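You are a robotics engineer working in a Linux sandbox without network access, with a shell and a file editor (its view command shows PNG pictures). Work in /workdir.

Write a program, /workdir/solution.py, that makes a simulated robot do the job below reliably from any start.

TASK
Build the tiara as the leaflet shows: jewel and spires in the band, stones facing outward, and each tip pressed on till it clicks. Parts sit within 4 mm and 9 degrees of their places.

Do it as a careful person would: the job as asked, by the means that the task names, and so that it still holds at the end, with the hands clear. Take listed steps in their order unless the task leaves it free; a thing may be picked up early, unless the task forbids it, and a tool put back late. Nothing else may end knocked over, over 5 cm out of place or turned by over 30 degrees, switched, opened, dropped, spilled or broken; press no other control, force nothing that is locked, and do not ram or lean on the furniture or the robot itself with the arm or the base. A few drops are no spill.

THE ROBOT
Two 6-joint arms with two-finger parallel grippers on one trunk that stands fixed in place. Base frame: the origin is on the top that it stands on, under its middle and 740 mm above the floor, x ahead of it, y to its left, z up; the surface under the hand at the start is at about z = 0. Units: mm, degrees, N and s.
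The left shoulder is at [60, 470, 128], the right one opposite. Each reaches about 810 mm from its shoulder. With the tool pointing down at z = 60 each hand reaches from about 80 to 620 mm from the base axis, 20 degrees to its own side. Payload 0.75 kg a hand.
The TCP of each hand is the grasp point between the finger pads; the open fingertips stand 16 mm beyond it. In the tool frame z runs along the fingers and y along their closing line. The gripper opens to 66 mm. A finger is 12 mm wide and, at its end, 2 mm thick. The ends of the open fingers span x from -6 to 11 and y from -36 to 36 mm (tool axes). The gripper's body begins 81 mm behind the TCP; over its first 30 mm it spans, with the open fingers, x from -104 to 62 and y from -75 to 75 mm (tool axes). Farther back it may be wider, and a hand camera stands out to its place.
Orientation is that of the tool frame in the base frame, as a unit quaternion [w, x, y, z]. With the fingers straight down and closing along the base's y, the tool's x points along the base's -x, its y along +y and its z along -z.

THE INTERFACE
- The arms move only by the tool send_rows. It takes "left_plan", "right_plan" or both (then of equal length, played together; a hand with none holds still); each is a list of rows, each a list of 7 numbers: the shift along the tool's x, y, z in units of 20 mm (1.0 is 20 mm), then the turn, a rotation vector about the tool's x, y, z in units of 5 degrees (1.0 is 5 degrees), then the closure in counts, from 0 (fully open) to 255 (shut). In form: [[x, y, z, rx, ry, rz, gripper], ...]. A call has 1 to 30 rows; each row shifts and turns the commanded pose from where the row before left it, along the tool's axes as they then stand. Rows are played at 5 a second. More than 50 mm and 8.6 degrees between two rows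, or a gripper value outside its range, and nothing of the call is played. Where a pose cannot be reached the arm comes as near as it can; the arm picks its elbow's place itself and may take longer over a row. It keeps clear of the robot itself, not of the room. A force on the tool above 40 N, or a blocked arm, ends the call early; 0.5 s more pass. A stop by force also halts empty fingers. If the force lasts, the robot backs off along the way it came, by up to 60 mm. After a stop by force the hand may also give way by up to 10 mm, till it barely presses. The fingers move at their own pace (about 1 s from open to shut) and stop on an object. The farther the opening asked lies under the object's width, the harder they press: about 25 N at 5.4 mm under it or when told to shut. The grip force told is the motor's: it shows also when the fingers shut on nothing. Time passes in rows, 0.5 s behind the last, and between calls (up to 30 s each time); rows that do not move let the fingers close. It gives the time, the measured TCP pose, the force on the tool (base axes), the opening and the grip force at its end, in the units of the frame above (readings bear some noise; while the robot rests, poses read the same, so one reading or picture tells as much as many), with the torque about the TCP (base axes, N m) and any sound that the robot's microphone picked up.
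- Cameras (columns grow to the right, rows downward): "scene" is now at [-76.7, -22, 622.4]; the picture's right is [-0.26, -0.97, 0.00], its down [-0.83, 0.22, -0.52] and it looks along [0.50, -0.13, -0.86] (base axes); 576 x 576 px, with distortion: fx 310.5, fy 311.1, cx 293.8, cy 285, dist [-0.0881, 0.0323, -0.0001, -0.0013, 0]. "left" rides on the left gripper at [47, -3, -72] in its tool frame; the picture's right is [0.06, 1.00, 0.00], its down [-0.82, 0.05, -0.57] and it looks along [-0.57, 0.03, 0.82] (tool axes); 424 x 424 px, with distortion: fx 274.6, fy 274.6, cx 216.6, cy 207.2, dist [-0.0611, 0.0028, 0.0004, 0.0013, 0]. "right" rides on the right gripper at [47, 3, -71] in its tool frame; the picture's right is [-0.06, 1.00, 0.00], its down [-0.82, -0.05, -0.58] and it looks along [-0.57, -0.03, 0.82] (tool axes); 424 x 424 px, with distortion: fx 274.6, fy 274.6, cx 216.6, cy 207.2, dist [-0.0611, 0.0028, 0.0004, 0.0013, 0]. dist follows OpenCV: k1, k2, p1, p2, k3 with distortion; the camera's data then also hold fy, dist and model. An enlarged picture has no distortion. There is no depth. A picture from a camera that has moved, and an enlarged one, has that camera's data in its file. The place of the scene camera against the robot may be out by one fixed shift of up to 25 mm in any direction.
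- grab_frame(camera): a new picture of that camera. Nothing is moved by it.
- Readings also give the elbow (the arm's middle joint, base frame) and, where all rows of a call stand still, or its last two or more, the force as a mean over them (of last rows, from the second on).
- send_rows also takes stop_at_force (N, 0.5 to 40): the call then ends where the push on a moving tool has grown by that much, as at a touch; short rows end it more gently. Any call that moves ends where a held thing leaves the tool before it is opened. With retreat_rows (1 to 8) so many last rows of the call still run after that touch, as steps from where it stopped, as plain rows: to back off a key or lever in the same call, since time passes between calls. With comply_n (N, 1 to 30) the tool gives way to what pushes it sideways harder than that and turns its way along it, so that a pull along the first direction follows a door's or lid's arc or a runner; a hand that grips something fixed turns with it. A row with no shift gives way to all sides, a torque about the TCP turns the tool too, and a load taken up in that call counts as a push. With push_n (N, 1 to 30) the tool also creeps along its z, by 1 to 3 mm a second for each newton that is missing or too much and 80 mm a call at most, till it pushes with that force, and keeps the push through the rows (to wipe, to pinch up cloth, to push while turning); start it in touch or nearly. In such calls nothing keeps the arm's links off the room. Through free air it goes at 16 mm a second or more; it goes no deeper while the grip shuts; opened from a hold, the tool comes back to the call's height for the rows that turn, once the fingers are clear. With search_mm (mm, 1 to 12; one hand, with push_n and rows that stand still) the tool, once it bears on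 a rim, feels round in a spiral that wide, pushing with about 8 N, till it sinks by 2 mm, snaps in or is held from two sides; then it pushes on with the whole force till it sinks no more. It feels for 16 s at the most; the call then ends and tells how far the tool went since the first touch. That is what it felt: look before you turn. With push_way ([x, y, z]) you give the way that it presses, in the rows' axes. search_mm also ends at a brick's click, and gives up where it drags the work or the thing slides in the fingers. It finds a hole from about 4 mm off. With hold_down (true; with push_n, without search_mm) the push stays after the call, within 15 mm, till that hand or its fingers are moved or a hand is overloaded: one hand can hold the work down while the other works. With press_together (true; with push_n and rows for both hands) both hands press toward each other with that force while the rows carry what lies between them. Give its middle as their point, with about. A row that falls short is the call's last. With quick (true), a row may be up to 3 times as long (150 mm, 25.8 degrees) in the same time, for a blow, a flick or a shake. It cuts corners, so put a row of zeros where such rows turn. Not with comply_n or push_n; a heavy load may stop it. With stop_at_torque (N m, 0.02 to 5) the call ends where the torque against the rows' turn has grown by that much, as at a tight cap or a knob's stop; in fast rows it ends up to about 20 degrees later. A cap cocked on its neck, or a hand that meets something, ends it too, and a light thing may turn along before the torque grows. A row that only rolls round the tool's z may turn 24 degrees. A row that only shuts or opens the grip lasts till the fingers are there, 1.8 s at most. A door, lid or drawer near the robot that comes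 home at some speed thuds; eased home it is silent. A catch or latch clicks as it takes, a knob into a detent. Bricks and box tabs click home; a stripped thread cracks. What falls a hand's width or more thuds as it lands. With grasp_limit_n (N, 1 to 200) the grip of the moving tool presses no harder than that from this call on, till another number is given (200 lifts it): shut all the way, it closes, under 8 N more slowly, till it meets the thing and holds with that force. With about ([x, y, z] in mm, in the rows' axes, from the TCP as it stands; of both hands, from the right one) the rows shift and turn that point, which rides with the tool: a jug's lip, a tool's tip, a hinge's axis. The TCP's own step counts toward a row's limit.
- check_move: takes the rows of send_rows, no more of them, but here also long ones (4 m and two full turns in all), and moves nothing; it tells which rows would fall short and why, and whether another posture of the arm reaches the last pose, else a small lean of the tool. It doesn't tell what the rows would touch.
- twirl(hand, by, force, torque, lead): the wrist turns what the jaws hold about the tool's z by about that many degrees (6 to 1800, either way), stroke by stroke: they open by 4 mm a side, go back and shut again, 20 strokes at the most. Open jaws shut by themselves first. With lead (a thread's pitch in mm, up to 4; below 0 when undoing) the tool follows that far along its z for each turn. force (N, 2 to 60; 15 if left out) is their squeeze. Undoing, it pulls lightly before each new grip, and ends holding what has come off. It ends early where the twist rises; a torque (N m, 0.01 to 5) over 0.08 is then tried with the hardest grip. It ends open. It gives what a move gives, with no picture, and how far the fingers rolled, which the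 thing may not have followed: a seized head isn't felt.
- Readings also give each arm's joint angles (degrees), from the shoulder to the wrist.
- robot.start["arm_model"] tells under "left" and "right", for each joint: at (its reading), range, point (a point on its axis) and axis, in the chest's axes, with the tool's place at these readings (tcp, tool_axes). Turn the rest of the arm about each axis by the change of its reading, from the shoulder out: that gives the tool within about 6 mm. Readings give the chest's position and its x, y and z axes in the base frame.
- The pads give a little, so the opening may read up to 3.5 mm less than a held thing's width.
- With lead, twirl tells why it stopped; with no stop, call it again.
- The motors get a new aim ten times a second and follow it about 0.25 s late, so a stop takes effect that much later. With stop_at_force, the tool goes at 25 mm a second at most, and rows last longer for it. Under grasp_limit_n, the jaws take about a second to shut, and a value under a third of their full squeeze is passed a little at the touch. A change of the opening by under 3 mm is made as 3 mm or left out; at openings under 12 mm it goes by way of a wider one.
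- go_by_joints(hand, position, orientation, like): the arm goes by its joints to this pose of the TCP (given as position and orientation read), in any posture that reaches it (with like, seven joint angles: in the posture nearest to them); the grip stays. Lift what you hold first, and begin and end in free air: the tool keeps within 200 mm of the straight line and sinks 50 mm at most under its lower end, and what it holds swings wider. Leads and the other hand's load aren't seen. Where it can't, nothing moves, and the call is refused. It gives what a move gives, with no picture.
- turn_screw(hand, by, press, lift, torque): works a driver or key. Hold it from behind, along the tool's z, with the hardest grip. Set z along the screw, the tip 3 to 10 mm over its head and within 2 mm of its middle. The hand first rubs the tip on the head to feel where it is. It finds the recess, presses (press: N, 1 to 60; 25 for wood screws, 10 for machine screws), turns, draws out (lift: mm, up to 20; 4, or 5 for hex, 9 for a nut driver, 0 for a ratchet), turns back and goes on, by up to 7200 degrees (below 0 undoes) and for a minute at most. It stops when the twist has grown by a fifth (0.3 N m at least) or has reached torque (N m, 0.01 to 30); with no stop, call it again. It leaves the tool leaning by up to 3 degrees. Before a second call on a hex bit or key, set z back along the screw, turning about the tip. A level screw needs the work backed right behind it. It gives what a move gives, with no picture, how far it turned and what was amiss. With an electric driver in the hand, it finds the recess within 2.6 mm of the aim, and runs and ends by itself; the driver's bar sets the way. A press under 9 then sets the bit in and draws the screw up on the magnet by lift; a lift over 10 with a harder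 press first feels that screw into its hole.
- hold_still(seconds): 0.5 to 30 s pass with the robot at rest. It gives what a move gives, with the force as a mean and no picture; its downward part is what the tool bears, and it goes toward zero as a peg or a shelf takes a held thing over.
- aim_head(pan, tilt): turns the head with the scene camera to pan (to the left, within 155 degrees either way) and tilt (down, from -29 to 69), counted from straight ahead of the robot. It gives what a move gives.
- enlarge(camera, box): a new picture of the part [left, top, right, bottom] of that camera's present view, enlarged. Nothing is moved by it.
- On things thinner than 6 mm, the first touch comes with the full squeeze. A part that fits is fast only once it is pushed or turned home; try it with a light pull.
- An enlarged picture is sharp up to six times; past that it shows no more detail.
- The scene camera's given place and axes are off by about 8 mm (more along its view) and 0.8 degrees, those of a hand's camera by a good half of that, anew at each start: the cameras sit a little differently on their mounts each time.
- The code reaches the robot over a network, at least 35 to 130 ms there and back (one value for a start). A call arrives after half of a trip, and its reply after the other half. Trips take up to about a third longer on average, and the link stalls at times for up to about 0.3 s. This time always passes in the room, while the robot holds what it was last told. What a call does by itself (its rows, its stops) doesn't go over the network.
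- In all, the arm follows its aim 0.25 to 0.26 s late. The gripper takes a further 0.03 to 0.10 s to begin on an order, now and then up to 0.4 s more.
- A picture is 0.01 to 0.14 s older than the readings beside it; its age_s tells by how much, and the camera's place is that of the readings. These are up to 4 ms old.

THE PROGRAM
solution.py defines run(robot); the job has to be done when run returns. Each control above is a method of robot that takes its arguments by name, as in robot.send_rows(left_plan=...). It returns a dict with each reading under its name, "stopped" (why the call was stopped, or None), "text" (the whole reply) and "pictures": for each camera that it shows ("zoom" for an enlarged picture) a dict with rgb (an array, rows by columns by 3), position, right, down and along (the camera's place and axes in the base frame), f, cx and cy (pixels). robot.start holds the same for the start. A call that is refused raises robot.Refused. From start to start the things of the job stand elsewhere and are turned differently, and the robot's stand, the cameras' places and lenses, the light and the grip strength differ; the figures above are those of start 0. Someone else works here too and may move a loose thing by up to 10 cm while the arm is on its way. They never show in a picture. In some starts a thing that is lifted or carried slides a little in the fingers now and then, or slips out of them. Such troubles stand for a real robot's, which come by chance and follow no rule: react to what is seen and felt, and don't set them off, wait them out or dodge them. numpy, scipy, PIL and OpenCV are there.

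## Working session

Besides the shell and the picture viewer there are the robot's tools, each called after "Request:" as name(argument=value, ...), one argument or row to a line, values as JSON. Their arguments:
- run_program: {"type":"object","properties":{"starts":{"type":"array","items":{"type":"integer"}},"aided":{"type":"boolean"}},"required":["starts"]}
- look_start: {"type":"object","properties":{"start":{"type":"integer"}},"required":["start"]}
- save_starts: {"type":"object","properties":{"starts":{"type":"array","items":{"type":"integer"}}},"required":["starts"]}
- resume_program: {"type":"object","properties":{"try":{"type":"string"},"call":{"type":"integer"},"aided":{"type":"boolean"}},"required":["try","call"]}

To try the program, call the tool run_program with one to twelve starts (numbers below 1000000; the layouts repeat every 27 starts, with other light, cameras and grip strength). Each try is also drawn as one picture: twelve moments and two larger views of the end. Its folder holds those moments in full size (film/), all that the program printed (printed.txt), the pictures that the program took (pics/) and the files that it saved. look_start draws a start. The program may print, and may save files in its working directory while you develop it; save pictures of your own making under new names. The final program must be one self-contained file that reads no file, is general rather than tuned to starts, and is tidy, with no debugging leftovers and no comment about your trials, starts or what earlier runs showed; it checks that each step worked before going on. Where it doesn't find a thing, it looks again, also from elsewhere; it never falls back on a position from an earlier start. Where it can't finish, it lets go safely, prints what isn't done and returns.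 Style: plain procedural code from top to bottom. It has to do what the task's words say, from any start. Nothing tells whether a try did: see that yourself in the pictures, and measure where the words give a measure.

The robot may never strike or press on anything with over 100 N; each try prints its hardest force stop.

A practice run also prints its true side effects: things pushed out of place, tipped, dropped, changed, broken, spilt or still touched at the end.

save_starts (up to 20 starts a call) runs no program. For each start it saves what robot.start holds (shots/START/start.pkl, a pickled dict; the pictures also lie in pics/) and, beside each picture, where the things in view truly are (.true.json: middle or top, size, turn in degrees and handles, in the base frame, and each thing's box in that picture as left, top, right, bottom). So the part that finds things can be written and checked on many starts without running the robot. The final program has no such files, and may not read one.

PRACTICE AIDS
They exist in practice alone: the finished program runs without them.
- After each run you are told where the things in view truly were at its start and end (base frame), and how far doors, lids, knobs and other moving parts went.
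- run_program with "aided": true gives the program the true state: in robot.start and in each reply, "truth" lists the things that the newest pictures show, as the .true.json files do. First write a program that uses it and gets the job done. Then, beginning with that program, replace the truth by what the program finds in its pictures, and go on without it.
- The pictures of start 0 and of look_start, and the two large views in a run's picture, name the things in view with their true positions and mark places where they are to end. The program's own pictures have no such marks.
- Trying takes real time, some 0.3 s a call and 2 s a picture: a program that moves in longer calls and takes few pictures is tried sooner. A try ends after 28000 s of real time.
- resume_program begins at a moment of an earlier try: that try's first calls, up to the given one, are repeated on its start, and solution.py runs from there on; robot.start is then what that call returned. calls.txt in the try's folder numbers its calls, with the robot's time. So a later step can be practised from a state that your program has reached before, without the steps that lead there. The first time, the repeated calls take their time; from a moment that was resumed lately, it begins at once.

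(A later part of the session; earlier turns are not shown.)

```bash
cd /workdir; cat src/30_cal.py src/40_fit.py
```

```text
# ---------------------------------------------------------------- calibration
# One Kalman filter holds the places of the three mats, the scene camera's error and, for each arm,
# a small shift and turn at every joint, at the tool and at the camera. It is fed with the mats' edges.

MAT_TOP = 8.0
MAT_HALF_SIZES = np.array([[105.9, 90.9], [105.9, 95.9], [105.9, 75.9]])
SPIRE_MAT, BAND_MAT, TIP_MAT = range(3)
ERRORS_AT = {'scene': slice(9, 15), 'left': slice(15, 63), 'right': slice(63, 111)}


def start_filter(cell):
    spread = np.tile([0.35] * 3 + [0.06] * 3, (8, 1))
    spread[0] = [0.9] * 3 + [0.4] * 3
    spread[7] = [4.0] * 3 + [0.35] * 3
    for joint, axis in enumerate(JOINT_AXES):
        spread[joint, 3:] += axis * (0.45 if joint < 3 else 2.0)
    cell.state = np.zeros(111)
    cell.covariance = np.diag(np.r_[[30, 30, 3] * 3, [15] * 3, [0.8] * 3, spread.ravel(), spread.ravel()] ** 2)
    use_state(cell, cell.state)


def use_state(cell, state):
    cell.state = state
    cell.mats = [pose((x, y, MAT_TOP), Z * yaw) for x, y, yaw in state[:9].reshape(3, 3)]
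    cell.scene_pose = picture_pose(cell.robot.start['pictures']['scene']) @ pose(*state[9:15].reshape(2, 3))
    for arm in cell.arms:
        errors = [pose(*error) for error in state[ERRORS_AT[arm.name]].reshape(8, 2, 3)]
        arm.bent_links = [link @ error for link, error in zip(arm.links, errors)]
        arm.mount = arm.given_mount @ errors[7]


def camera_sensitivity(cell, view):
    """How the camera of this view shifts and turns with each number of the filter's state."""
    frames = [view.pose] if view.arm is None else chain(view.arm.bent_links, view.q) + [view.pose]
    blocks = []
    for f in frames:
        axes = f[:3, :3]
        blocks.append(np.block([[axes, np.cross(axes.T, view.pose[:3, 3] - f[:3, 3]).T * RAD], [0 * axes, axes]]))
    matrix = np.zeros((6, len(cell.state)))
    matrix[:, ERRORS_AT[view.arm.name if view.arm else 'scene']] = np.hstack(blocks)
    return matrix


def pixel_rates(view, points, normals, pivot):
    """How far the points move along their normals in the picture when they shift, or turn about the pivot."""
    p = carry(inverse(view.pose), points)
    inward = -(normals * p[:, :2]).sum(1) / p[:, 2]
    rate = np.column_stack([normals, inward]) @ view.pose[:3, :3].T * view.f / p[:, 2:]
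    return np.hstack([rate, np.cross(points - pivot, rate) * RAD])


def felt_mask(view):
    blue, light = hue_maps(view)
    return (blue > 0.45) & (light < 0.68) & (light > 0.15), (blue < 0.25) & (light > 0.28)


def felt_border(view):
    """Pixels where felt meets wood, with their normals toward the wood."""
    felt, wood = felt_mask(view)
    felt = cv2.morphologyEx(felt.astype(np.uint8), cv2.MORPH_OPEN, np.ones((3, 3)))
    outlines = cv2.findContours(felt, cv2.RETR_EXTERNAL, cv2.CHAIN_APPROX_NONE)[0]
    pixels = np.vstack([np.zeros((1, 2))] + [line[::2, 0] for line in outlines if len(line) > 60])
    soft = cv2.GaussianBlur(felt.astype(np.float32), (0, 0), 2.5)
    normals = -unit(sample(np.dstack([cv2.Sobel(soft, -1, 1, 0), cv2.Sobel(soft, -1, 0, 1)]), pixels))
    steps = np.arange(-3, 4.01, 0.5)
    red = sample(cv2.GaussianBlur(view.rgb[..., 0], (0, 0), 0.8), pixels[:, None] + steps[:, None] * normals[:, None])
    slope = red[:, 2:] - red[:, :-2]
    weight = np.maximum(slope - 0.6 * slope.max(1, keepdims=True), 0) + 1e-9
    pixels = pixels + normals * ((weight * steps[1:-1]).sum(1) / weight.sum(1))[:, None]
    keep = in_picture(view, pixels, 6) & (slope.max(1) > 8) & (np.abs(steps[1:-1][slope.argmax(1)] - 0.5) < 2.6)
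    keep &= sample(wood.astype(np.float32), pixels + 2.5 * normals) > 0.4
    return pixels[keep], normals[keep]


def border_misses(cell, view, pixels, normals, reach):
    """Pairs border pixels with the mats' sides: their distances, and how these change with camera and mats."""
    corners = np.array([[1, 1, 0], [-1, 1, 0], [-1, -1, 0], [1, -1, 0]])
    starts = np.array([carry(mat, corners * [*half, 0]) for mat, half in zip(cell.mats, MAT_HALF_SIZES)])
    sides = (np.roll(starts, -1, 1) - starts).reshape(-1, 3)
    starts = starts.reshape(-1, 3)
    share = ((on_level(view, pixels, MAT_TOP)[:, None] - starts) * sides).sum(2) / (sides ** 2).sum(1)
    nearest = starts + np.clip(share, 0, 1)[..., None] * sides
    seen = project(view, nearest)
    outward = unit(project(view, nearest + sides / 500) - seen) @ [[0, 1], [-1, 0]]
    distance = np.linalg.norm(pixels[:, None] - seen, axis=2) + 1e3 * ((outward * normals[:, None]).sum(2) < 0.85)
    index = np.flatnonzero(distance.min(1) < reach)
    side = distance[index].argmin(1)
    points, outward = nearest[index, side], outward[index, side]
    by_mats = np.zeros((len(index), len(cell.state)))
    for m, mat in enumerate(cell.mats):
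        rates = pixel_rates(view, points, outward, mat[:3, 3])[:, [0, 1, 5]]
        by_mats[:, 3 * m:3 * m + 3] = rates * (side // 4 == m)[:, None]
    misses = ((pixels[index] - seen[index, side]) * outward).sum(1)
    return misses, -pixel_rates(view, points, outward, view.pose[:3, 3]), by_mats


def calibrate(cell, view, reaches=(60, 40, 25, 15, 8, 4, 2.5, 1.5, 1.2)):
    """Updates the filter with the mats' edges in this view, if they fit. Tells whether they did."""
    pixels, normals = felt_border(view)
    if len(pixels) < 60:
        return False
    prior, count = cell.state, len(cell.state)
    information = np.zeros((count + 6, count + 6))
    information[:count, :count] = np.linalg.inv(cell.covariance)
    information[count:, count:] = np.diag(np.array([0.15] * 3 + [0.02] * 3) ** -2.0)
    change = np.zeros(count + 6)
    for reach in reaches:
        view.pose = nudged(camera_pose(cell, view.arm, view.q), change[count:])
        misses, by_camera, by_mats = border_misses(cell, view, pixels, normals, reach)
        rows = np.hstack([by_camera @ camera_sensitivity(cell, view) + by_mats, by_camera])
        noise = max(reach / 3, 0.6)
        weights = 1 / (noise ** 2 + 4 * misses ** 2)
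        total = information + rows.T @ (rows * weights[:, None])
        change = np.linalg.solve(total, rows.T @ (weights * (misses + rows @ change)))
        use_state(cell, prior + change[:count])
    surprise = change @ information @ change
    good = len(misses) > max(50, 0.6 * len(pixels)) and surprise < 45
    note('cal', view.arm and view.arm.name, len(misses), len(pixels), 'rms %.2f surprise %.1f' % (misses.std() if len(misses) else 0, surprise), good)  #DBG
    if good:
        cell.covariance = np.linalg.inv(total)[:count, :count]
    else:
        use_state(cell, prior)
    view.pose = camera_pose(cell, view.arm, view.q)
    return good


def top_view(view, image, z, x_range, y_range, grain=1.0):
    """The image laid out on the level plane at height z, with the base coordinates of its cells."""
    x, y = np.meshgrid(np.arange(*x_range, grain), np.arange(*y_range, grain), indexing='ij')
    points = np.dstack([x, y, np.full_like(x, z)])
    pixels = project(view, points)
    inside = in_picture(view, pixels, 1)
    return sample(image, pixels) * inside.reshape(inside.shape + (1,) * (image.ndim - 2)), points


def find_mats(cell):
    """Finds the three felt mats, which lie side by side, in the scene picture."""
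    view = look(cell, None)
    felt, points = top_view(view, felt_mask(view)[0].astype(np.float32), MAT_TOP, (20, 560), (-650, 350))
    felt = cv2.morphologyEx((felt > 0.5).astype(np.uint8), cv2.MORPH_OPEN, np.ones((3, 3)))
    felt = cv2.morphologyEx(felt, cv2.MORPH_CLOSE, np.ones((11, 11)))
    count, labels, stats, _ = cv2.connectedComponentsWithStats(felt)
    found = []
    for label in 1 + np.argsort(-stats[1:, cv2.CC_STAT_AREA]):
        (x, y), sides, yaw = cv2.minAreaRect(points[labels == label][:, :2].astype(np.float32))
        if 120 < min(sides) and max(sides) < 250 and len(found) < 3:
            found.append([x, y, (yaw + 45) % 90 - 45])
    if len(found) < 3:
        return False
    use_state(cell, np.r_[np.ravel(sorted(found, key=lambda mat: -mat[1])), cell.state[9:]])
    return calibrate(cell, view, (12, 8, 5, 3, 2, 1.5, 1.2))


# ---------------------------------------------------------------- finding a known shape by its edges

def hidden(points, eye, things, margin):
    """Which points the things, grown by the margin, hide from the eye."""
    result = np.zeros(len(points), bool)
    if not len(points):
        return result
    middle = points.mean(0)
    axis, radius = unit(middle - eye), np.linalg.norm(points - middle, axis=1).max()
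    for thing in things:
        offset = carry(thing.pose, thing.shape.middle) - eye
        if np.linalg.norm(offset - axis * (offset @ axis)) > radius + np.linalg.norm(thing.shape.half):
            continue
        back = inverse(thing.pose)
        local, source = carry(back, points), carry(back, eye)
        sight = unit(local - source)
        for solid in thing.shape.solids:
            near = np.flatnonzero(np.linalg.norm(np.cross(sight, solid.middle - source), axis=1) < solid.radius + 2)
            if len(near):
                at_point = local[near] @ solid.planes[:, :3].T + solid.planes[:, 3] - margin
                slope = solid.planes[:, :3] @ source + solid.planes[:, 3] - margin - at_point + 1e-9
                crossing = -at_point / slope
                enter = np.where(slope < 0, crossing, 0).max(1)
                result[near] |= np.maximum(enter, 0) < np.where(slope > 0, crossing, 1).min(1).clip(None, 1)
    return result


def visible_edges(view, thing, others):
    """Indices of the thing's edge points that should show in this view."""
    form, eye = thing.shape, view.pose[:3, 3]
    facing = (form.faces * unit(carry(inverse(thing.pose), eye) - form.points)[:, None]).sum(2)
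    index = np.flatnonzero((facing.max(1) > 0) & ((facing.min(1) < 0) | form.crease))
    index = index[in_picture(view, project(view, carry(thing.pose, form.points[index])))]
    index = index[::len(index) // 700 + 1]
    points = carry(thing.pose, form.points[index])
    return index[~hidden(points, eye, [thing], -0.03) & ~hidden(points, eye, others + view.limbs, 0.3)]


def edge_peaks(view, pixels, normals, reach):
    """The strength (0 to 1) and the exact offset of edges along each pixel's normal, at every whole offset."""
    if view.gradients is None:
        soft = cv2.GaussianBlur(np.sqrt(view.rgb + 10) * 22, (0, 0), 0.9)
        gx, gy = cv2.Sobel(soft, -1, 1, 0) / 8, cv2.Sobel(soft, -1, 0, 1) / 8
        view.gradients = np.dstack([(gx * gx).mean(2), (gx * gy).mean(2), (gy * gy).mean(2)])
    steps = np.arange(-reach - 1, reach + 2)
    xx, xy, yy = sample(view.gradients, pixels[:, None] + steps[:, None] * normals[:, None]).transpose(2, 0, 1)
    nx, ny = normals.T[..., None]
    across = np.maximum(xx * nx * nx + 2 * xy * nx * ny + yy * ny * ny, 0)
    clarity = np.clip((across - 4 * (xx + yy - across)) / (across + 12), 0, 1)[:, 1:-1]
    before, here, after = (np.sqrt(across[:, k:len(steps) - 2 + k]) for k in range(3))
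    offsets = steps[1:-1] + np.clip((after - before) / (4 * here - 2 * before - 2 * after + 1e-6), -0.5, 0.5)
    return clarity * (here > before) * (here >= after), offsets


def edge_table(views, thing, indices, spread, slack, reach=None):
    """Edges near the thing's outline in all views, and how the outline moves with each unknown."""
    rates, places = [], []
    for k, (view, index) in enumerate(zip(views, indices)):
        points = carry(thing.pose, thing.shape.points[index])
        pixels = project(view, points)
        ahead = project(view, points + 0.1 * thing.shape.tangents[index] @ thing.pose[:3, :3].T)
        normals = unit(ahead - pixels) @ [[0, 1], [-1, 0]]
        rate = np.zeros((len(index), spread.shape[1] + 2 * len(views)))
        rate[:, :spread.shape[1]] = pixel_rates(view, points, normals, thing.pose[:3, 3]) @ spread
        scale = view.f / np.linalg.norm(thing.pose[:3, 3] - view.pose[:3, 3])
        rate[:, spread.shape[1] + 2 * k:][:, :2] = normals * scale * slack
        rates.append(rate)
        places.append((view, pixels, normals))
    rates = np.vstack(rates)
    reach = reach or int(min(3 * np.linalg.norm(rates, axis=1).max() + 4, 90))
    strengths, offsets = zip(*[edge_peaks(*place, reach) for place in places])
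    return rates, np.vstack(strengths), np.vstack(offsets)


def settle(rates, strengths, offsets, guess, base, widths):
    """Pulls the outline onto the nearest edges. The unknowns count from base, in units of their spread."""
    rows = np.arange(len(rates))
    for width in widths:
        misses = offsets - (rates @ guess)[:, None]
        fitness = strengths * np.exp(-0.5 * (misses / width) ** 2)
        best = fitness.argmax(1)
        weights = fitness[rows, best] / (2 * width ** 2 + 1)
        total = rates.T @ (rates * weights[:, None]) + np.eye(len(guess))
        guess = guess + np.linalg.solve(total, rates.T @ (weights * misses[rows, best]) - guess - base)
    return guess, fitness.max(1), total


def freedom(axes, shifts, turns, pivot=(0, 0, 0)):
    """The ways in which a pose may be off: shifts along and turns about the axes, round a pivot offset from it."""
    axes = axes[:3, :3]
    return np.block([[axes * shifts, np.cross(pivot, axes.T).T * RAD * turns], [0 * axes, axes * turns]])


def fit(views, thing, others, spread, slack=0.15):
    """Moves the thing to where its edges show in the views. Gives the share of them that is borne out."""
    others = [each for each in others if each is not thing]
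    indices = [visible_edges(view, thing, others) for view in views]
    if sum(map(len, indices)) < 12:
        return 0.0
    rates, strengths, offsets = edge_table(views, thing, indices, spread, slack)
    reach, size = strengths.shape[1] // 2, rates.shape[1]
    width = max(reach / 14, 1.2)
    few = np.arange(0, len(rates), len(rates) // 200 + 1)
    blurred = np.minimum(gaussian_filter1d(strengths[few], width, axis=1) * width * 2.5, 1)
    blurred[:, [0, -1]] = 0
    guesses = np.random.default_rng(0).normal(size=(3000, size)) * np.linspace(0, 1.3, 3000)[:, None] ** 0.25
    columns = np.clip(np.rint(guesses @ rates[few].T).astype(int) + reach, 0, 2 * reach)
    scores = blurred[np.arange(len(few)), columns].mean(1)
    trials = [settle(rates, strengths, offsets, guesses[k], 0, np.geomspace(2 * width, 1.2, 6))
              for k in [0, *np.argsort(-scores)[:7]]]
    step = max(trials, key=lambda trial: trial[1].mean() - 0.002 * trial[0] @ trial[0])[0]
    start, unknowns, count = thing.pose, np.zeros(size), spread.shape[1]
    for widths in ((2.5, 1.8, 1.3), (1.5, 1.1, 1.0)):
        unknowns[:count] += step[:count]
        thing.pose = nudged(start, spread @ unknowns[:count])
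        indices = [visible_edges(view, thing, others) for view in views]
        if sum(map(len, indices)) < 12:
            return 0.0
        table = edge_table(views, thing, indices, spread, slack, int(6 + 40 * slack))
        step, fitness, total = settle(*table, step * (np.arange(size) >= count), unknowns, widths)
    thing.pose = nudged(start, spread @ (unknowns + step)[:count])
    for view, slip in zip(views, step[count:].reshape(-1, 2) * slack):
        view.slip = slip
    thing.doubt = spread @ np.linalg.inv(total)[:count, :count] @ spread.T
    log_fit(views, thing, indices, fitness, start, step[count:] * slack)  #DBG
    return fitness.mean()
```

```bash
cd /workdir; cat src/50_room.py src/60_move.py src/70_setup.py src/dbg.py
```

```text
# ---------------------------------------------------------------- the room, and keeping clear of it
LEAFLET_SLOPE = 0.5

def straight_edge(along, across):
    """The line across = a + b * along that most of the samples lie on, and those samples."""
    pairs = np.random.default_rng(0).integers(len(along), size=(200, 2)).T
    slopes = (across[pairs[0]] - across[pairs[1]]) / (along[pairs[0]] - along[pairs[1]] + 0.01)
    on_line = np.abs(across[pairs[0], None] + slopes[:, None] * (along - along[pairs[0], None]) - across) < 3
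    on_line = on_line[np.argmax(on_line.sum(1) * (np.abs(slopes) < 0.25))]
    return np.polyfit(along[on_line], across[on_line], 1)[::-1], along[on_line]


def find_room(cell):
    """The fixed things: the table, the mats, the robot's feet, the leaflet behind and the wall on the right."""
    view = look(cell, None)
    blue = hue_maps(view)[0]
    far = cell.mats[BAND_MAT][0, 3] + 125
    paper, points = top_view(view, blue, 0, (far, far + 260), (-480, 200), 2)
    paper = paper > 0.22
    ahead = np.cumsum(paper, 0)
    foot = paper[:-20] & (ahead[20:] - ahead[:-20] > 16)
    columns = foot.any(0)
    if columns.sum() < 80:
        return False
    (x, slope), ys = straight_edge(points[0, columns, 1], points[foot.argmax(0)[columns], 0, 0])
    leaflet = [(x + slope * y + back, y, z) for y in (ys.min() - 12, 900)
               for back, z in ((-4, 0), (LEAFLET_SLOPE * 300 - 4, 300), (200, 300), (200, 0))]
    plaster, points = top_view(view, blue, 0, (220, 520), (-760, -540), 2)
    plaster, points = plaster[:, ::-1] > 0.17, points[:, ::-1]
    beside = np.cumsum(plaster, 1)
    foot = plaster[:, :-12] & (beside[:, 12:] - beside[:, :-12] > 10)
    rows = foot.any(1)
    (y, slant), _ = straight_edge(points[rows, 0, 0], points[0, foot.argmax(1)[rows], 1]) if rows.sum() > 50 \
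        else ((-760, 0), None)
    wall = [(x, y + slant * x + back, z) for x in (-400, 900) for back in (4, -300) for z in (0, 900)]
    note('room', 'leaflet x %.0f slope %.2f y %.0f..%.0f' % (x, slope, ys.min(), ys.max()), 'wall %.0f %.2f' % (y, slant))  #DBG
    feet = [carry(pose(arm.links[0][:3, 3] * [1, 1, 0]), lathed(profile, 8))
            for arm in cell.arms for profile in ([(122, 0), (122, 30), (85, 90)], [(75, 0), (75, 185)])]
    pole = [lathed([(62, 0), (62, 30), (40, 60)], 8), lathed([(40, 0), (40, 700)], 8)]
    other_kit = carry(cell.mats[SPIRE_MAT], box((-130, 330), (112, 500), (-8, 20)))
    mats = [carry(mat, box((-x - 4, x + 4), (-y - 4, y + 4), (-30, 0)))
            for mat, (x, y) in zip(cell.mats, MAT_HALF_SIZES)]
    cell.floors = [convex(corners) for corners in [box((-900, 900), (-900, 900), (-300, 0)), *mats]]
    cell.walls = [convex(corners) for corners in [leaflet, wall, other_kit, *feet, *pole]]
    cell.fixtures = [thing('holder', cell.mats[SPIRE_MAT] @ holder) for holder in HOLDERS]
    cell.fixtures += [thing('peg', cell.mats[TIP_MAT] @ peg) for peg in PEGS]
    return True


def ground(cell, point):
    """The height of the mat or the table under a point."""
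    below = np.array([point[0], point[1], -10])
    return MAT_TOP if any(distance_to(mat, below) < 0 for mat in cell.floors[1:]) else 0.0


def limbs(arm, q=None, opening=None):
    """The arm's moving parts, as things."""
    frames = chain(arm.bent_links, arm.q if q is None else q)
    q = arm.q if q is None else q
    jaws = [frames[-1] @ np.diag([1, side, 1, 1]) @ pose(Y * (arm.opening if opening is None else opening) / 2)
            for side in (1, -1)]
    return [thing('finger', jaw, form) for form in (FINGER_TIP, FINGER_ROOT) for jaw in jaws] + [
        thing('hand', frames[-1], HAND), thing('forearm', frames[2] @ pose(turn=Y * q[2]), FOREARM),
        thing('upper arm', frames[1] @ pose(turn=Y * q[1]), UPPER_ARM)]


def cloud_of(things):
    return np.vstack([np.zeros((0, 3))] + [carry(each.pose, each.shape.cloud) for each in things])


def obstacles(cell, arm, but=()):
    """Points on all that stands about, and on the other arm."""
    other = cell.left if arm is cell.right else cell.right
    but = [id(each) for each in (*but, arm.load)]
    return cloud_of([each for each in cell.fixtures + cell.parts if id(each) not in but] + limbs(other))


def distance_from(things, cloud, limit=25.0):
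    """How near the points come to the things, up to the limit."""
    for each in things:
        local = carry(inverse(each.pose), cloud)
        local = local[(np.abs(local - each.shape.middle) < each.shape.half + max(limit, 0)).all(1)]
        if len(local):
            limit = min(limit, *(distance_to(solid, local).min() for solid in each.shape.solids))
    return limit


def clearance(cell, moving, cloud, limit=25.0):
    """How near the moving things come to the points or to the room, up to the limit."""
    points = cloud_of(moving)
    for solid in cell.floors + cell.walls:
        limit = min(limit, distance_to(solid, points).min())
    return distance_from(moving, cloud, limit) if limit > 0 else limit


def joint_room(arm, q):
    """How many degrees the joints are from their limits, from a stretched elbow and from a straight wrist."""
    return min(q[1] + 95, 68 - q[1], (q[2] - 24) * 1.5, 168 - q[2], 170 - abs(q[3]), q[4] - 16, 122 - q[4],
               171 - abs(q[5]))


# ---------------------------------------------------------------- moving

RAISES = [(0, 0), (-6, 0), (0, -9), (-7, -9), (-14, 0), (0, -20), (-14, -14), (-24, 0), (6, -30), (-24, -24)]


def moving_things(arm, q, opening=None):
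    things = limbs(arm, q, opening)
    if arm.load:
        things.append(thing(arm.load.name, things[4].pose @ arm.hold))
    return things


def feasible(cell, arm, target, cloud, opening=None, margin=10.0):
    """Joint readings for this pose of the tool, if it is in easy reach and clear by the margin."""
    q = nominal_joints(arm, target)
    if q is None or joint_room(arm, q) < 0:
        return None
    q = joints_for(arm, target, q)
    if q is None or clearance(cell, moving_things(arm, q, opening), cloud, margin) < margin:
        return None
    return q


def way_is_free(cell, arm, start, end, cloud, margins):
    """Whether the straight way in joint space keeps clear; less room is asked near its ends."""
    length = np.abs(end - start) @ [9, 9, 7, 4, 4, 2]
    shares = np.linspace(0, 1, int(length / 22) + 3)[1:-1]
    for share in sorted(shares, key=lambda share: share * len(shares) * 0.618 % 1):
        margin = min(14, margins[0] + 0.2 * share * length, margins[1] + 0.2 * (1 - share) * length)
        if clearance(cell, moving_things(arm, start + share * (end - start)), cloud, margin) < margin:
            return False
    return True


def route(cell, arm, goal, cloud):
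    """Joint readings that lead to the goal, raising the arm on the way as far as need be."""
    ends = []
    for q in (arm.q, goal):
        margin = min(clearance(cell, moving_things(arm, q), cloud) - 2, 14)
        raised = [q + [0, shoulder, elbow, 0, 0, 0] for shoulder, elbow in RAISES]
        ends.append([(q, margin)] + [(via, 14) for via in raised[1:] if via[2] > 15
                                     and clearance(cell, moving_things(arm, via), cloud, 14) >= 14])
    pairs = sorted(((i, j) for i in range(len(ends[0])) for j in range(len(ends[1]))), key=sum)
    known = {}

    def leg_is_free(side, index):
        if (side, index) not in known:
            (q, margin), (via, _) = ends[side][0], ends[side][index]
            known[side, index] = index == 0 or way_is_free(cell, arm, q, via, cloud, (margin, 14))
        return known[side, index]

    for i, j in pairs:
        (first, first_margin), (last, last_margin) = ends[0][i], ends[1][j]
        if leg_is_free(0, i) and leg_is_free(1, j) and \
                way_is_free(cell, arm, first, last, cloud, (first_margin, last_margin)):
            return [first] * (i > 0) + [last] * (j > 0) + [goal]
    return None


def travel(cell, arm, goal, opening=None):
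    """Takes the arm to these joint readings by a free way."""
    if opening is not None:
        arm.opening = max(arm.opening, opening)
    path = route(cell, arm, goal, obstacles(cell, arm))
    if path is None:
        raise Trouble('no free way for the %s arm' % arm.name)
    stopped = follow(cell, arm, [q for via in path for q in (via, via)], 32, opening, rest=1)
    if stopped:
        raise Trouble('the %s arm was stopped: %s' % (arm.name, stopped))


def glide(cell, arm, *targets, stride=5.0, rest=1):
    """Takes the tool along straight lines through these poses."""
    path, here, q = [], tool_of(arm), arm.q
    for target in targets:
        gap = gap_between(here, target)
        for share in np.linspace(0, 1, int(np.abs(gap).max() / 15) + 2)[1:]:
            q = joints_for(arm, nudged(here, gap * share), q)
            if q is None:
                raise Trouble('the %s arm is at the end of its reach' % arm.name)
            path.append(q)
        here = target
    return follow(cell, arm, path, stride, rest=rest)


def home_in(cell, arm, target, point, tolerance, tries=6):
    """Corrects the tool's pose till this point of it is within the tolerance. Gives the error that is left."""
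    for attempt in range(tries + 1):
        miss = carry(target, point) - carry(tool_of(arm), point)
        if np.linalg.norm(miss) < tolerance * (1 + attempt / 8) or attempt == tries:
            note('home_in', attempt, miss)  #DBG
            return miss
        glide(cell, arm, target)


def set_grip(cell, arm, opening):
    play(cell, arm, [arm.aim], opening)


def facing(arm, point, azimuth, lean, distance, above=0.2):
    """The tool's pose from which its camera sees the point at this distance, this far above the picture's middle."""
    tool = tool_pose((0, 0, 0), azimuth, lean)
    return shifted(tool, point - carry(tool @ arm.mount, unit([0, -above, 1]) * distance))


def park(cell, arm):
    """Takes the arm out of the way, to where its camera watches the band."""
    band = cell.mats[BAND_MAT][:3, 3]
    cloud = obstacles(cell, arm)
    for x, z, lean in ((330, 190, 20), (350, 190, 8), (350, 230, 0), (310, 260, 0)):
        position = np.array([x, 340 if arm is cell.left else -440, z])
        q = feasible(cell, arm, tool_pose(position, azimuth_of(position - band), lean), cloud, FULL_OPENING)
        if q is not None:
            if np.abs(q - arm.q).max() > 2:
                travel(cell, arm, q, FULL_OPENING)
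                calibrate(cell, look(cell, arm, band, 330))
            return
    raise Trouble('no place to park the %s arm' % arm.name)


def look_from_all(cell, point, span):
    """Enlarged pictures of the point from every camera that faces it."""
    views = []
    for arm in (*cell.arms, None):
        p = carry(inverse(camera_pose(cell, arm)), point)
        if np.abs(p[:2]).max() < 0.72 * p[2] or arm is None:
            views.append(look(cell, arm, point, span))
    return views


# ---------------------------------------------------------------- getting ready

# Views of the mats for each arm: mat, point on it, the tool's azimuth and lean.
SURVEY = {
    'right': [(BAND_MAT, (-40, -90), 180, 0), (BAND_MAT, (-60, 80), 150, -15), (TIP_MAT, (-70, 20), 90, -10),
              (BAND_MAT, (0, -90), -20, -20), (BAND_MAT, (-70, -60), -60, 10), (SPIRE_MAT, (-20, -70), -90, 25),
              (BAND_MAT, (-60, 20), -120, 20)],
    'left': [(SPIRE_MAT, (-40, -70), 180, 0), (SPIRE_MAT, (-60, -20), -150, -15), (SPIRE_MAT, (-70, 60), -90, -10),
             (SPIRE_MAT, (0, 0), 20, -20), (SPIRE_MAT, (-70, -60), 60, 10), (BAND_MAT, (-20, 60), 90, 25),
             (SPIRE_MAT, (-60, 40), 120, 20)]}
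TRAY = ('tallest spire', 'front jewel', 'short spire', 'shortest spire', 'shortest spire', 'medium spire',
        'medium spire', 'short spire', 'tall spire', 'tall spire')


def calibrate_fingers(cell, arm):
    """Updates the filter with where the arm's camera sees its open fingers. Tells whether it saw them well."""
    tool = tool_of(arm)
    corners = np.vstack(FINGER_SECTIONS[:2]) + Y * arm.opening / 2
    fingers = thing('fingers', tool, shape([corners, corners * [1, -1, 1]]))
    views = [look(cell, arm, carry(tool, (0, side * (arm.opening / 2 + 3), 8)), 36) for side in (1, -1)]
    for view in views:
        view.limbs = []
    if fit(views, fingers, [], freedom(tool, (1, 1, 1), (0.2, 0.2, 0.3)), 0.02) < 0.5:
        return False
    miss = carry(inverse(tool) @ fingers.pose, FINGER_END) - FINGER_END
    seen = carry(inverse(arm.mount), FINGER_END)
    rates = np.zeros((3, len(cell.state)))
    rates[:, ERRORS_AT[arm.name]][:, -6:] = -arm.mount[:3, :3] @ np.hstack([np.eye(3), np.cross(np.eye(3), seen).T * RAD])
    gain = cell.covariance @ rates.T @ np.linalg.inv(rates @ cell.covariance @ rates.T + np.eye(3) * 0.12 ** 2)
    cell.covariance = cell.covariance - gain @ rates @ cell.covariance
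    use_state(cell, cell.state + gain @ miss)
    return True


def survey(cell, arm):
    """Calibrates an arm and its camera from several views of the mats."""
    good, fingers_seen = 0, False
    for mat, (x, y), azimuth, lean in SURVEY[arm.name]:
        target = facing(arm, carry(cell.mats[mat], (x, y, 0)), azimuth, lean, 270)
        target[2, 3], target[0, 3] = max(target[2, 3], 160), min(target[0, 3], 330)
        q = feasible(cell, arm, target, obstacles(cell, arm), margin=20)
        if q is not None:
            travel(cell, arm, q, FULL_OPENING)
            good += calibrate(cell, look(cell, arm))
            fingers_seen = fingers_seen or good >= 4 and calibrate_fingers(cell, arm)
    park(cell, arm)
    if good < 3 or not (fingers_seen or calibrate_fingers(cell, arm)):
        raise Trouble('the %s arm could not be calibrated' % arm.name)


def get_ready(cell):
    """Clears the scene camera's view, finds the mats and the room, and calibrates all three cameras."""
    for arm, y in ((cell.left, 400), (cell.right, -410)):
        tool = tool_of(arm)
        poses = (shifted(tool, Z * max(0, 220 - tool[2, 3])), tool_pose((310, y, 240), 180))
        follow(cell, arm, [joints_for(arm, each) for each in poses], 32, FULL_OPENING, rest=2)
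    if not find_mats(cell):
        raise Trouble('the three mats were not found')
    for mat in range(3):
        calibrate(cell, look(cell, None, cell.mats[mat][:3, 3], 330))
    if not find_room(cell):
        raise Trouble('the leaflet was not found')
    cell.parts = [thing(name, holder.pose @ pose(Z * 2.2)) for name, holder in zip(TRAY, cell.fixtures)]
    for arm in cell.arms:
        survey(cell, arm)
    find_room(cell)
    for part, holder in zip(cell.parts, cell.fixtures):
        part.pose = holder.pose @ pose(Z * 2.2)


import pickle, time
np.set_printoptions(precision=2, suppress=True, linewidth=200)
DBG = Record(moves=[], views=[], lines=[], tag='', calls=0, t0=time.time(), keep=True)
def note(*a):
    DBG.lines.append('[%d v%d] ' % (DBG.calls, len(DBG.views)) + ' '.join(str(x) for x in a))
def log_move(cell, arm, reply):
    DBG.calls += 1
    DBG.moves.append(dict(call=DBG.calls, tag=DBG.tag, arm=arm.name, aim=arm.aim.copy(), q=arm.q.copy(), bias=arm.bias.copy(), tool=tool_of(arm), force=arm.force, opening=arm.opening, time=reply['time'], grip_force=reply[arm.name + '_grip_force'], extra={k: v for k, v in reply.items() if k != 'text' and not k.startswith(('left', 'right', 'chest', 'head', 'pictures', 'time'))}))
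    if reply['stopped']: note('STOP', reply['stopped'])
    for line in reply['text'].split('\n'):
        if not line.startswith(('left', 'right', 'chest', 'head', 'time')): note('TEXT', line)
def log_view(cell, view):
    DBG.calls += 1
    view.index = len(DBG.views)
    DBG.views.append(dict(call=DBG.calls, tag=DBG.tag, arm=view.arm and view.arm.name, f=view.f, centre=view.centre, q=view.q, pose=view.pose.copy(), opening=view.arm and view.arm.opening, arms=[(a.q.copy(), a.opening) for a in cell.arms], mount=view.arm and view.arm.mount.copy()))
    DBG.views[-1]['png'] = cv2.imencode('.jpg', view.rgb.astype(np.uint8)[:, :, ::-1], [cv2.IMWRITE_JPEG_QUALITY, 98, cv2.IMWRITE_JPEG_SAMPLING_FACTOR, cv2.IMWRITE_JPEG_SAMPLING_FACTOR_444])[1]
def plain(x):
    if isinstance(x, Record): return {k: plain(v) for k, v in vars(x).items() if k not in ('robot', 'reply', 'shape', 'rgb', 'gradients', 'limbs')} | {'__rec': 1}
    if isinstance(x, (list, tuple)): return [plain(v) for v in x]
    return x
def dump(cell):
    open('notes.txt', 'w').write('\n'.join(DBG.lines) + '\nreal %.0f s\n' % (time.time() - DBG.t0))
    start = dict(cell.robot.start)
    pickle.dump(dict(moves=DBG.moves, views=DBG.views, fits=DBG.fits, cell=plain(cell), start=start), open('log.pkl', 'wb'))
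DBG.fits = []
def log_fit(views, thing, indices, fitness, start, slack):
    DBG.last_fit = dict(views=[v.index for v in views], poses=[v.pose.copy() for v in views], name=getattr(thing, 'name', ''), pose=thing.pose.copy(), start=start, points=[carry(thing.pose, thing.shape.points[i]).astype(np.float32) for i in indices], fitness=fitness.astype(np.float16), slack=slack, doubt=np.sqrt(np.diag(thing.doubt)))
    DBG.fits.append(DBG.last_fit)
    if DBG.keep: note('fit', len(DBG.fits) - 1, DBG.last_fit['name'], 'views', DBG.last_fit['views'], 'n', [len(i) for i in indices], 'score %.2f' % fitness.mean(), 'moved', gap_between(start, thing.pose), 'slack %.2f' % np.abs(slack).max())
```

```bash
cd /workdir; cat e5.py; cat tools/env.py tools/lg.py tools/mont.py; ls runs; ls shots/0 shots/0/pics
```

```text
def run(robot):
    cell = Record(robot=robot, parts=[])
    cell.left, cell.right = cell.arms = [make_arm(robot, 'left'), make_arm(robot, 'right')]
    start_filter(cell)
    try: body(cell)
    finally: dump(cell)
def others(cell): return cell.parts + cell.fixtures
def plan(cell, cands, seat, grasps, ow=(14, 9), arms=None):
    best = None
    for arm in arms or cell.arms:
        for part in cands:
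            cloud = obstacles(cell, arm, [part])
            for G, bonus in grasps(part):
                s = 99
                for T, w in zip((part.pose @ G, seat @ G), ow):
                    qs = [nominal_joints(arm, shifted(T, Z * dz)) for dz in (0, 24)]
                    if any(q is None for q in qs): s = -1; break
                    s = min(s, min(joint_room(arm, q) for q in qs) / 3)
                    if s < 0: break
                    s = min(s, clearance(cell, limbs(arm, joints_for(arm, T, qs[0]), w), cloud, 4))
                if s > 0.5 and (best is None or s + bonus > best[0]): best = (s + bonus, arm, part, G)
    return best
def spire_grasps(part):
    g = 21 if part.name == 'front jewel' else HEIGHTS[part.name] - PIN - 13
    return [(tool_pose(Z * g, 90 * side, lean) @ pose(-FINGER_END), -abs(lean - 25) / 30) for side in (1, -1) for lean in (-20, 0, 15, 25, 35, 45, 55)]
def state(tag, cell, arm, target=None):
    note(tag, 'err', gap_between(target, tool_of(arm)) if target is not None else tool_of(arm)[:3, 3], 'F', arm.force, 'w', arm.opening, cell.reply[arm.name + '_grip_force'])
def aim_views(views):
    for v in views: v.pose = v.pose @ pose((-v.slip[0], -v.slip[1], 0))
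def body(cell):
    truth = cell.robot.start['truth']; get_ready(cell); L, R = cell.arms
    band = thing('band', pose((335.4, -164.8, 8.2), Z * 180)); cell.parts.append(band)
    fit(look_from_all(cell, band.pose[:3, 3], 190), band, others(cell), freedom(band.pose, (2, 2, .2), (.05, .05, 1.5)), 0.3)
    todo = cell.parts[:10]
    for k in ('front', 0, 1, 2):
        name = 'front jewel' if k == 'front' else SPIRES[abs(k)]; DBG.tag = name
        s, arm, part, G = plan(cell, [p for p in todo if p.name == name], band.pose @ SOCKETS[k] @ pose(Z * SEAT), spire_grasps)
        note('====', name, arm.name, s, 'tool z', G[:3, 2]); todo = [p for p in todo if p is not part]
        park(cell, L if arm is R else R)
        T = part.pose @ G; up = HEIGHTS[name] + 12 - carry(G, FINGER_END)[2]
        travel(cell, arm, joints_for(arm, shifted(T, Z * up)), 24)
        mid = carry(part.pose, Z * HEIGHTS[name] * 0.55)
        fit(look_from_all(cell, mid, HEIGHTS[name]), part, others(cell), freedom(part.pose, (.8, .8, .1), (1.5, 1.5, 1), Z * 7), 0.2)
        T = part.pose @ G
        set_grip(cell, arm, 16); glide(cell, arm, shifted(T, Z * up)); glide(cell, arm, T); home_in(cell, arm, T, FINGER_END, 0.7); state('at grasp', cell, arm, T)
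        look(cell, arm, carry(T, FINGER_END), 50)
        set_grip(cell, arm, 0); state('shut', cell, arm, T)
        fit(look_from_all(cell, mid, HEIGHTS[name]), part, others(cell), freedom(part.pose, (.5, .5, .2), (1.5, 1.5, 1), Z * 7), 0.2)
        arm.load, arm.hold = part, inverse(tool_of(arm)) @ part.pose
        glide(cell, arm, shifted(T, Z * 24), stride=4); state('lifted', cell, arm, shifted(T, Z * 24))
        seat = band.pose @ SOCKETS[k] @ pose(Z * SEAT); hover = shifted(seat, Z * (SOCKET_TOP - SEAT + 9))
        travel(cell, arm, joints_for(arm, shifted(hover, Z * 8) @ inverse(arm.hold)))
        glide(cell, arm, hover @ inverse(arm.hold))
        for it in range(2):
            part.pose = tool_of(arm) @ arm.hold
            views = look_from_all(cell, carry(part.pose, Z * 8), 60)
            fit(views, band, others(cell), freedom(band.pose, (.5, .5, .1), (.05, .05, .3)), 0.3); aim_views(views)
            fit(views, part, others(cell), freedom(part.pose, (.8, .8, .8), (2, 2, 2), part.pose[:3, :3] @ Z * carry(G, FINGER_END)[2]), 0.04)
            arm.hold = inverse(tool_of(arm)) @ part.pose; note('hold vs plan', gap_between(np.eye(4), G @ arm.hold))
            seat = band.pose @ SOCKETS[k] @ pose(Z * SEAT); low = shifted(seat, Z * (SOCKET_TOP - SEAT + 1.8)) @ inverse(arm.hold)
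            glide(cell, arm, low); home_in(cell, arm, low, arm.hold[:3, 3], 0.45)
        for dz in (10, 6, 3, 1, 0, -1, -2, -3):
            T = shifted(seat, Z * dz) @ inverse(arm.hold); glide(cell, arm, T, stride=2); state('down %d' % dz, cell, arm, T)
        glide(cell, arm, shifted(seat, Z * 0) @ inverse(arm.hold)); state('back', cell, arm, seat @ inverse(arm.hold))
        set_grip(cell, arm, 11); arm.load = None; state('open', cell, arm, seat @ inverse(arm.hold))
        glide(cell, arm, shifted(tool_of(arm), Z * up)); set_grip(cell, arm, 30); part.pose = seat
        views = look_from_all(cell, carry(seat, Z * HEIGHTS[name] * 0.5), HEIGHTS[name] + 15)
        fit(views, band, others(cell), freedom(band.pose, (.5, .5, .1), (.05, .05, .3)), 0.3); aim_views(views)
        part.pose = band.pose @ SOCKETS[k] @ pose(Z * SEAT)
        fit(views, part, others(cell), freedom(part.pose, (.3, .3, 1), (2, 2, 2), Z * 7), 0.05); note('seated', gap_between(np.eye(4), inverse(band.pose @ SOCKETS[k]) @ part.pose))
    park(cell, L); park(cell, R)
# loads the program's sources into one namespace for offline work
import sys, pickle, glob, json, os, time
sys.path.insert(0,'/workdir/tools')
for _f in sorted(glob.glob('/workdir/src/[0-9]*.py'))+['/workdir/src/dbg.py']:
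    exec(compile(open(_f).read(), _f, 'exec'))
from mont import mont
def unplain(x):
    if isinstance(x, dict) and x.get('__rec'): return Record(**{k: unplain(v) for k, v in x.items() if k != '__rec'})
    if isinstance(x, list): return [unplain(v) for v in x]
    return x
def load(d):
    L = pickle.load(open(d + '/log.pkl', 'rb'))
    cell = L['cell'] if isinstance(L['cell'], Record) else unplain(L['cell'])
    cell.left, cell.right = cell.arms
    cell.robot = Record(start=L['start'])
    views = []
    for i, v in enumerate(L['views']):
        r = Record(**v); r.index = i; r.limbs = [l for a, (q, w) in zip(cell.arms, v.get('arms', ())) for l in limbs(a, q, w) if a.name != v['arm'] or l.name == 'finger']; r.arm = getattr(cell, v['arm']) if v['arm'] else None
        views.append(r)
    cell.fits = L.get('fits')
    for p in getattr(cell, 'parts', []) + getattr(cell, 'fixtures', []): p.shape = SHAPES[p.name]
    return cell, views, L['moves']
def pic(v):
    v.rgb = cv2.imdecode(v.png, 1)[:, :, ::-1].astype(np.float32); return v
def plane(v, T, xr, yr, g=0.05, grid=2):
    """picture laid on the xy plane of pose T, with a grid; x to the right, y up"""
    xs = np.arange(xr[0], xr[1], g); ys = np.arange(yr[1], yr[0], -g)
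    x, y = np.meshgrid(xs, ys)
    px = project(v, carry(T, np.dstack([x, y, 0 * x]))).astype(np.float32)
    im = cv2.remap(pic(v).rgb, px, None, cv2.INTER_CUBIC).clip(0, 255).astype(np.uint8)[:, :, ::-1].copy()
    o = im.copy()
    for a in np.arange(np.ceil(xr[0] / grid) * grid, xr[1], grid):
        c = int(round((a - xr[0]) / g)); cv2.line(o, (c, 0), (c, 9999), (0, 255, 0), 1); cv2.putText(im, '%g' % a, (c + 2, 12), 0, 0.38, (0, 255, 255), 1); cv2.putText(o, '%g' % a, (c + 2, 12), 0, 0.38, (0, 255, 255), 1)
    for a in np.arange(np.ceil(yr[0] / grid) * grid, yr[1], grid):
        c = int(round((yr[1] - a) / g)); cv2.line(o, (0, c), (9999, c), (0, 255, 0), 1); cv2.putText(im, '%g' % a, (2, c - 2), 0, 0.38, (0, 255, 255), 1); cv2.putText(o, '%g' % a, (2, c - 2), 0, 0.38, (0, 255, 255), 1)
    return cv2.addWeighted(im, 0.7, o, 0.3, 0)
def side(ims, out='/workdir/v/s.png'):
    h = max(i.shape[0] for i in ims)
    cv2.imwrite(out, np.hstack([np.vstack([i, np.zeros((h - len(i), i.shape[1], 3), np.uint8)]) for i in ims]))
def triangulate(vs, pxs):
    A = np.zeros((3, 3)); b = np.zeros(3)
    for v, p in zip(vs, pxs):
        r = rays(v, np.array(p, float)); M = np.eye(3) - np.outer(r, r); A += M; b += M @ v.pose[:3, 3]
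    return np.linalg.solve(A, b)
def pic(v):
    if getattr(v,'rgb',None) is None: v.rgb = cv2.imdecode(v.png, 1)[:, :, ::-1].astype(np.float32); v.gradients = None
    return v
def draw(V, *fits, k=2, crop=False):
    """pictures of the fits' views with the model's points: green where borne out"""
    ims = {}
    for F in fits:
        n = 0
        for i, P, pts in zip(F['views'], F['poses'], F['points']):
            v = pic(V[i]); v = Record(**vars(v)); v.pose = P
            if i not in ims:
                ims[i] = cv2.resize(v.rgb[:, :, ::-1].astype(np.uint8), None, fx=k, fy=k, interpolation=cv2.INTER_CUBIC)
                cv2.putText(ims[i], '%d %s %.2f' % (i, F['name'], F['fitness'].mean()), (3, 14), 0, 0.5, (0, 255, 255), 1)
            for p, f in zip(project(v, pts), F['fitness'][n:]):
                cv2.circle(ims[i], tuple(int(c) for c in np.round(((p + 0.5) * k - 0.5) * 16)), 14, (0, 255, 0) if f > 0.4 else (0, 0, 255), -1, cv2.LINE_AA, 4)
            n += len(pts)
    return list(ims.values())
def tune(score, params, steps, rounds=3, show=True):
    """coordinate search; params dict, steps dict"""
    best = score(params)
    for r in range(rounds):
        for k, s in steps.items():
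            s = s * 0.5 ** r
            for sign in (1, -1):
                ok = False
                for _ in range(6):
                    p = dict(params); p[k] += sign * s; v = score(p)
                    if v <= best: break
                    best, params, ok = v, p, True
                if ok: break
        if show: print('%.3f' % best, {k: round(float(v), 2) for k, v in params.items()})
    score(params)
    return params
class Still:
    """a robot that only gives enlargements of its start pictures"""
    def __init__(s, n): s.start = pickle.load(open('/workdir/shots/%d/start.pkl' % n, 'rb')); s.n = n
    def enlarge(s, camera, box):
        p = s.start['pictures'][camera]; n = len(p['rgb']); k = n / (box[2] - box[0])
        K = np.array([[p['f'], 0, p['cx']], [0, p.get('fy', p['f']), p['cy']], [0, 0, 1]])
        K2 = np.array([[p['f'] * k, 0, (p['cx'] - box[0] + .5) * k - .5], [0, p['f'] * k, (p['cy'] - box[1] + .5) * k - .5], [0, 0, 1]])
        return {'pictures': {'zoom': dict(p, rgb=cv2.undistort(np.array(p['rgb']), K, np.array(p['dist']), None, K2), f=K2[0, 0], cx=K2[0, 2], cy=K2[1, 2])}}
def truth(n): return json.load(open(glob.glob('/workdir/shots/%d/pics/*scene.true.json' % n)[0]))['things']
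def still_cell(n):
    robot = Still(n); cell = Record(robot=robot)
    cell.left, cell.right = cell.arms = [make_arm(robot, 'left'), make_arm(robot, 'right')]
    start_filter(cell); return cell
import pickle, numpy as np, cv2, sys
sys.path.insert(0,'/workdir/tools')
from mont import mont
def load(d):
    return pickle.load(open(d+'/log.pkl','rb'))
def img(v): return cv2.imdecode(v['png'],1)
def sheet(views, out, cols, size, ids=None):
    ims=[]
    for i,v in enumerate(views):
        im=cv2.resize(img(v),(size,size),interpolation=cv2.INTER_AREA if size<len(img(v)) else cv2.INTER_CUBIC)
        cv2.putText(im,str(ids[i] if ids else i),(4,16),0,0.55,(0,255,255),2)
        ims.append(im)
    while len(ims)%cols: ims.append(0*ims[0])
    cv2.imwrite(out,np.vstack([np.hstack(ims[i:i+cols]) for i in range(0,len(ims),cols)]))
if __name__=='__main__':
    L=load(sys.argv[1]); sel=sys.argv[2]
    if sel[0].isdigit():
        ids=[]
        for p in sel.split(','):
            a=p.split('-'); ids+=list(range(int(a[0]),int(a[-1])+1))
    else: ids=[i for i,v in enumerate(L['views']) if v['tag']==sel]
    print(ids, img(L['views'][ids[0]]).shape)
    sheet([L['views'][i] for i in ids],'/workdir/v/s.png',int(sys.argv[3]),int(sys.argv[4]),ids)
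import sys,cv2,numpy as np
def mont(files,out,cols=2,size=None):
    ims=[cv2.imread(f) if isinstance(f,str) else f for f in files]
    if size is None: size=max(i.shape[0] for i in ims)
    ims=[cv2.resize(i,(size,size),interpolation=cv2.INTER_CUBIC if size>=i.shape[0] else cv2.INTER_AREA) for i in ims]
    for i,f in zip(ims,files):
        if isinstance(f,str): cv2.putText(i,f.split('/')[-1][:-4],(3,12),0,0.4,(0,255,0),1)
    while len(ims)%cols: ims.append(np.zeros_like(ims[0]))
    cv2.imwrite(out,np.vstack([np.hstack(ims[i:i+cols]) for i in range(0,len(ims),cols)]))
if __name__=='__main__':
    mont(sys.argv[4:],sys.argv[1],int(sys.argv[2]),int(sys.argv[3]))
002_start1
004_start0
005_start0
006_start0
006_start10
006_start17
007_start17
007_start3
008_start17
009_start17
010_start17
011_start17
shots/0:
pics
start.pkl

shots/0/pics:
000_left.json
000_left.png
000_left.true.json
000_right.json
000_right.png
000_right.true.json
000_scene.json
000_scene.png
000_scene.true.json
```

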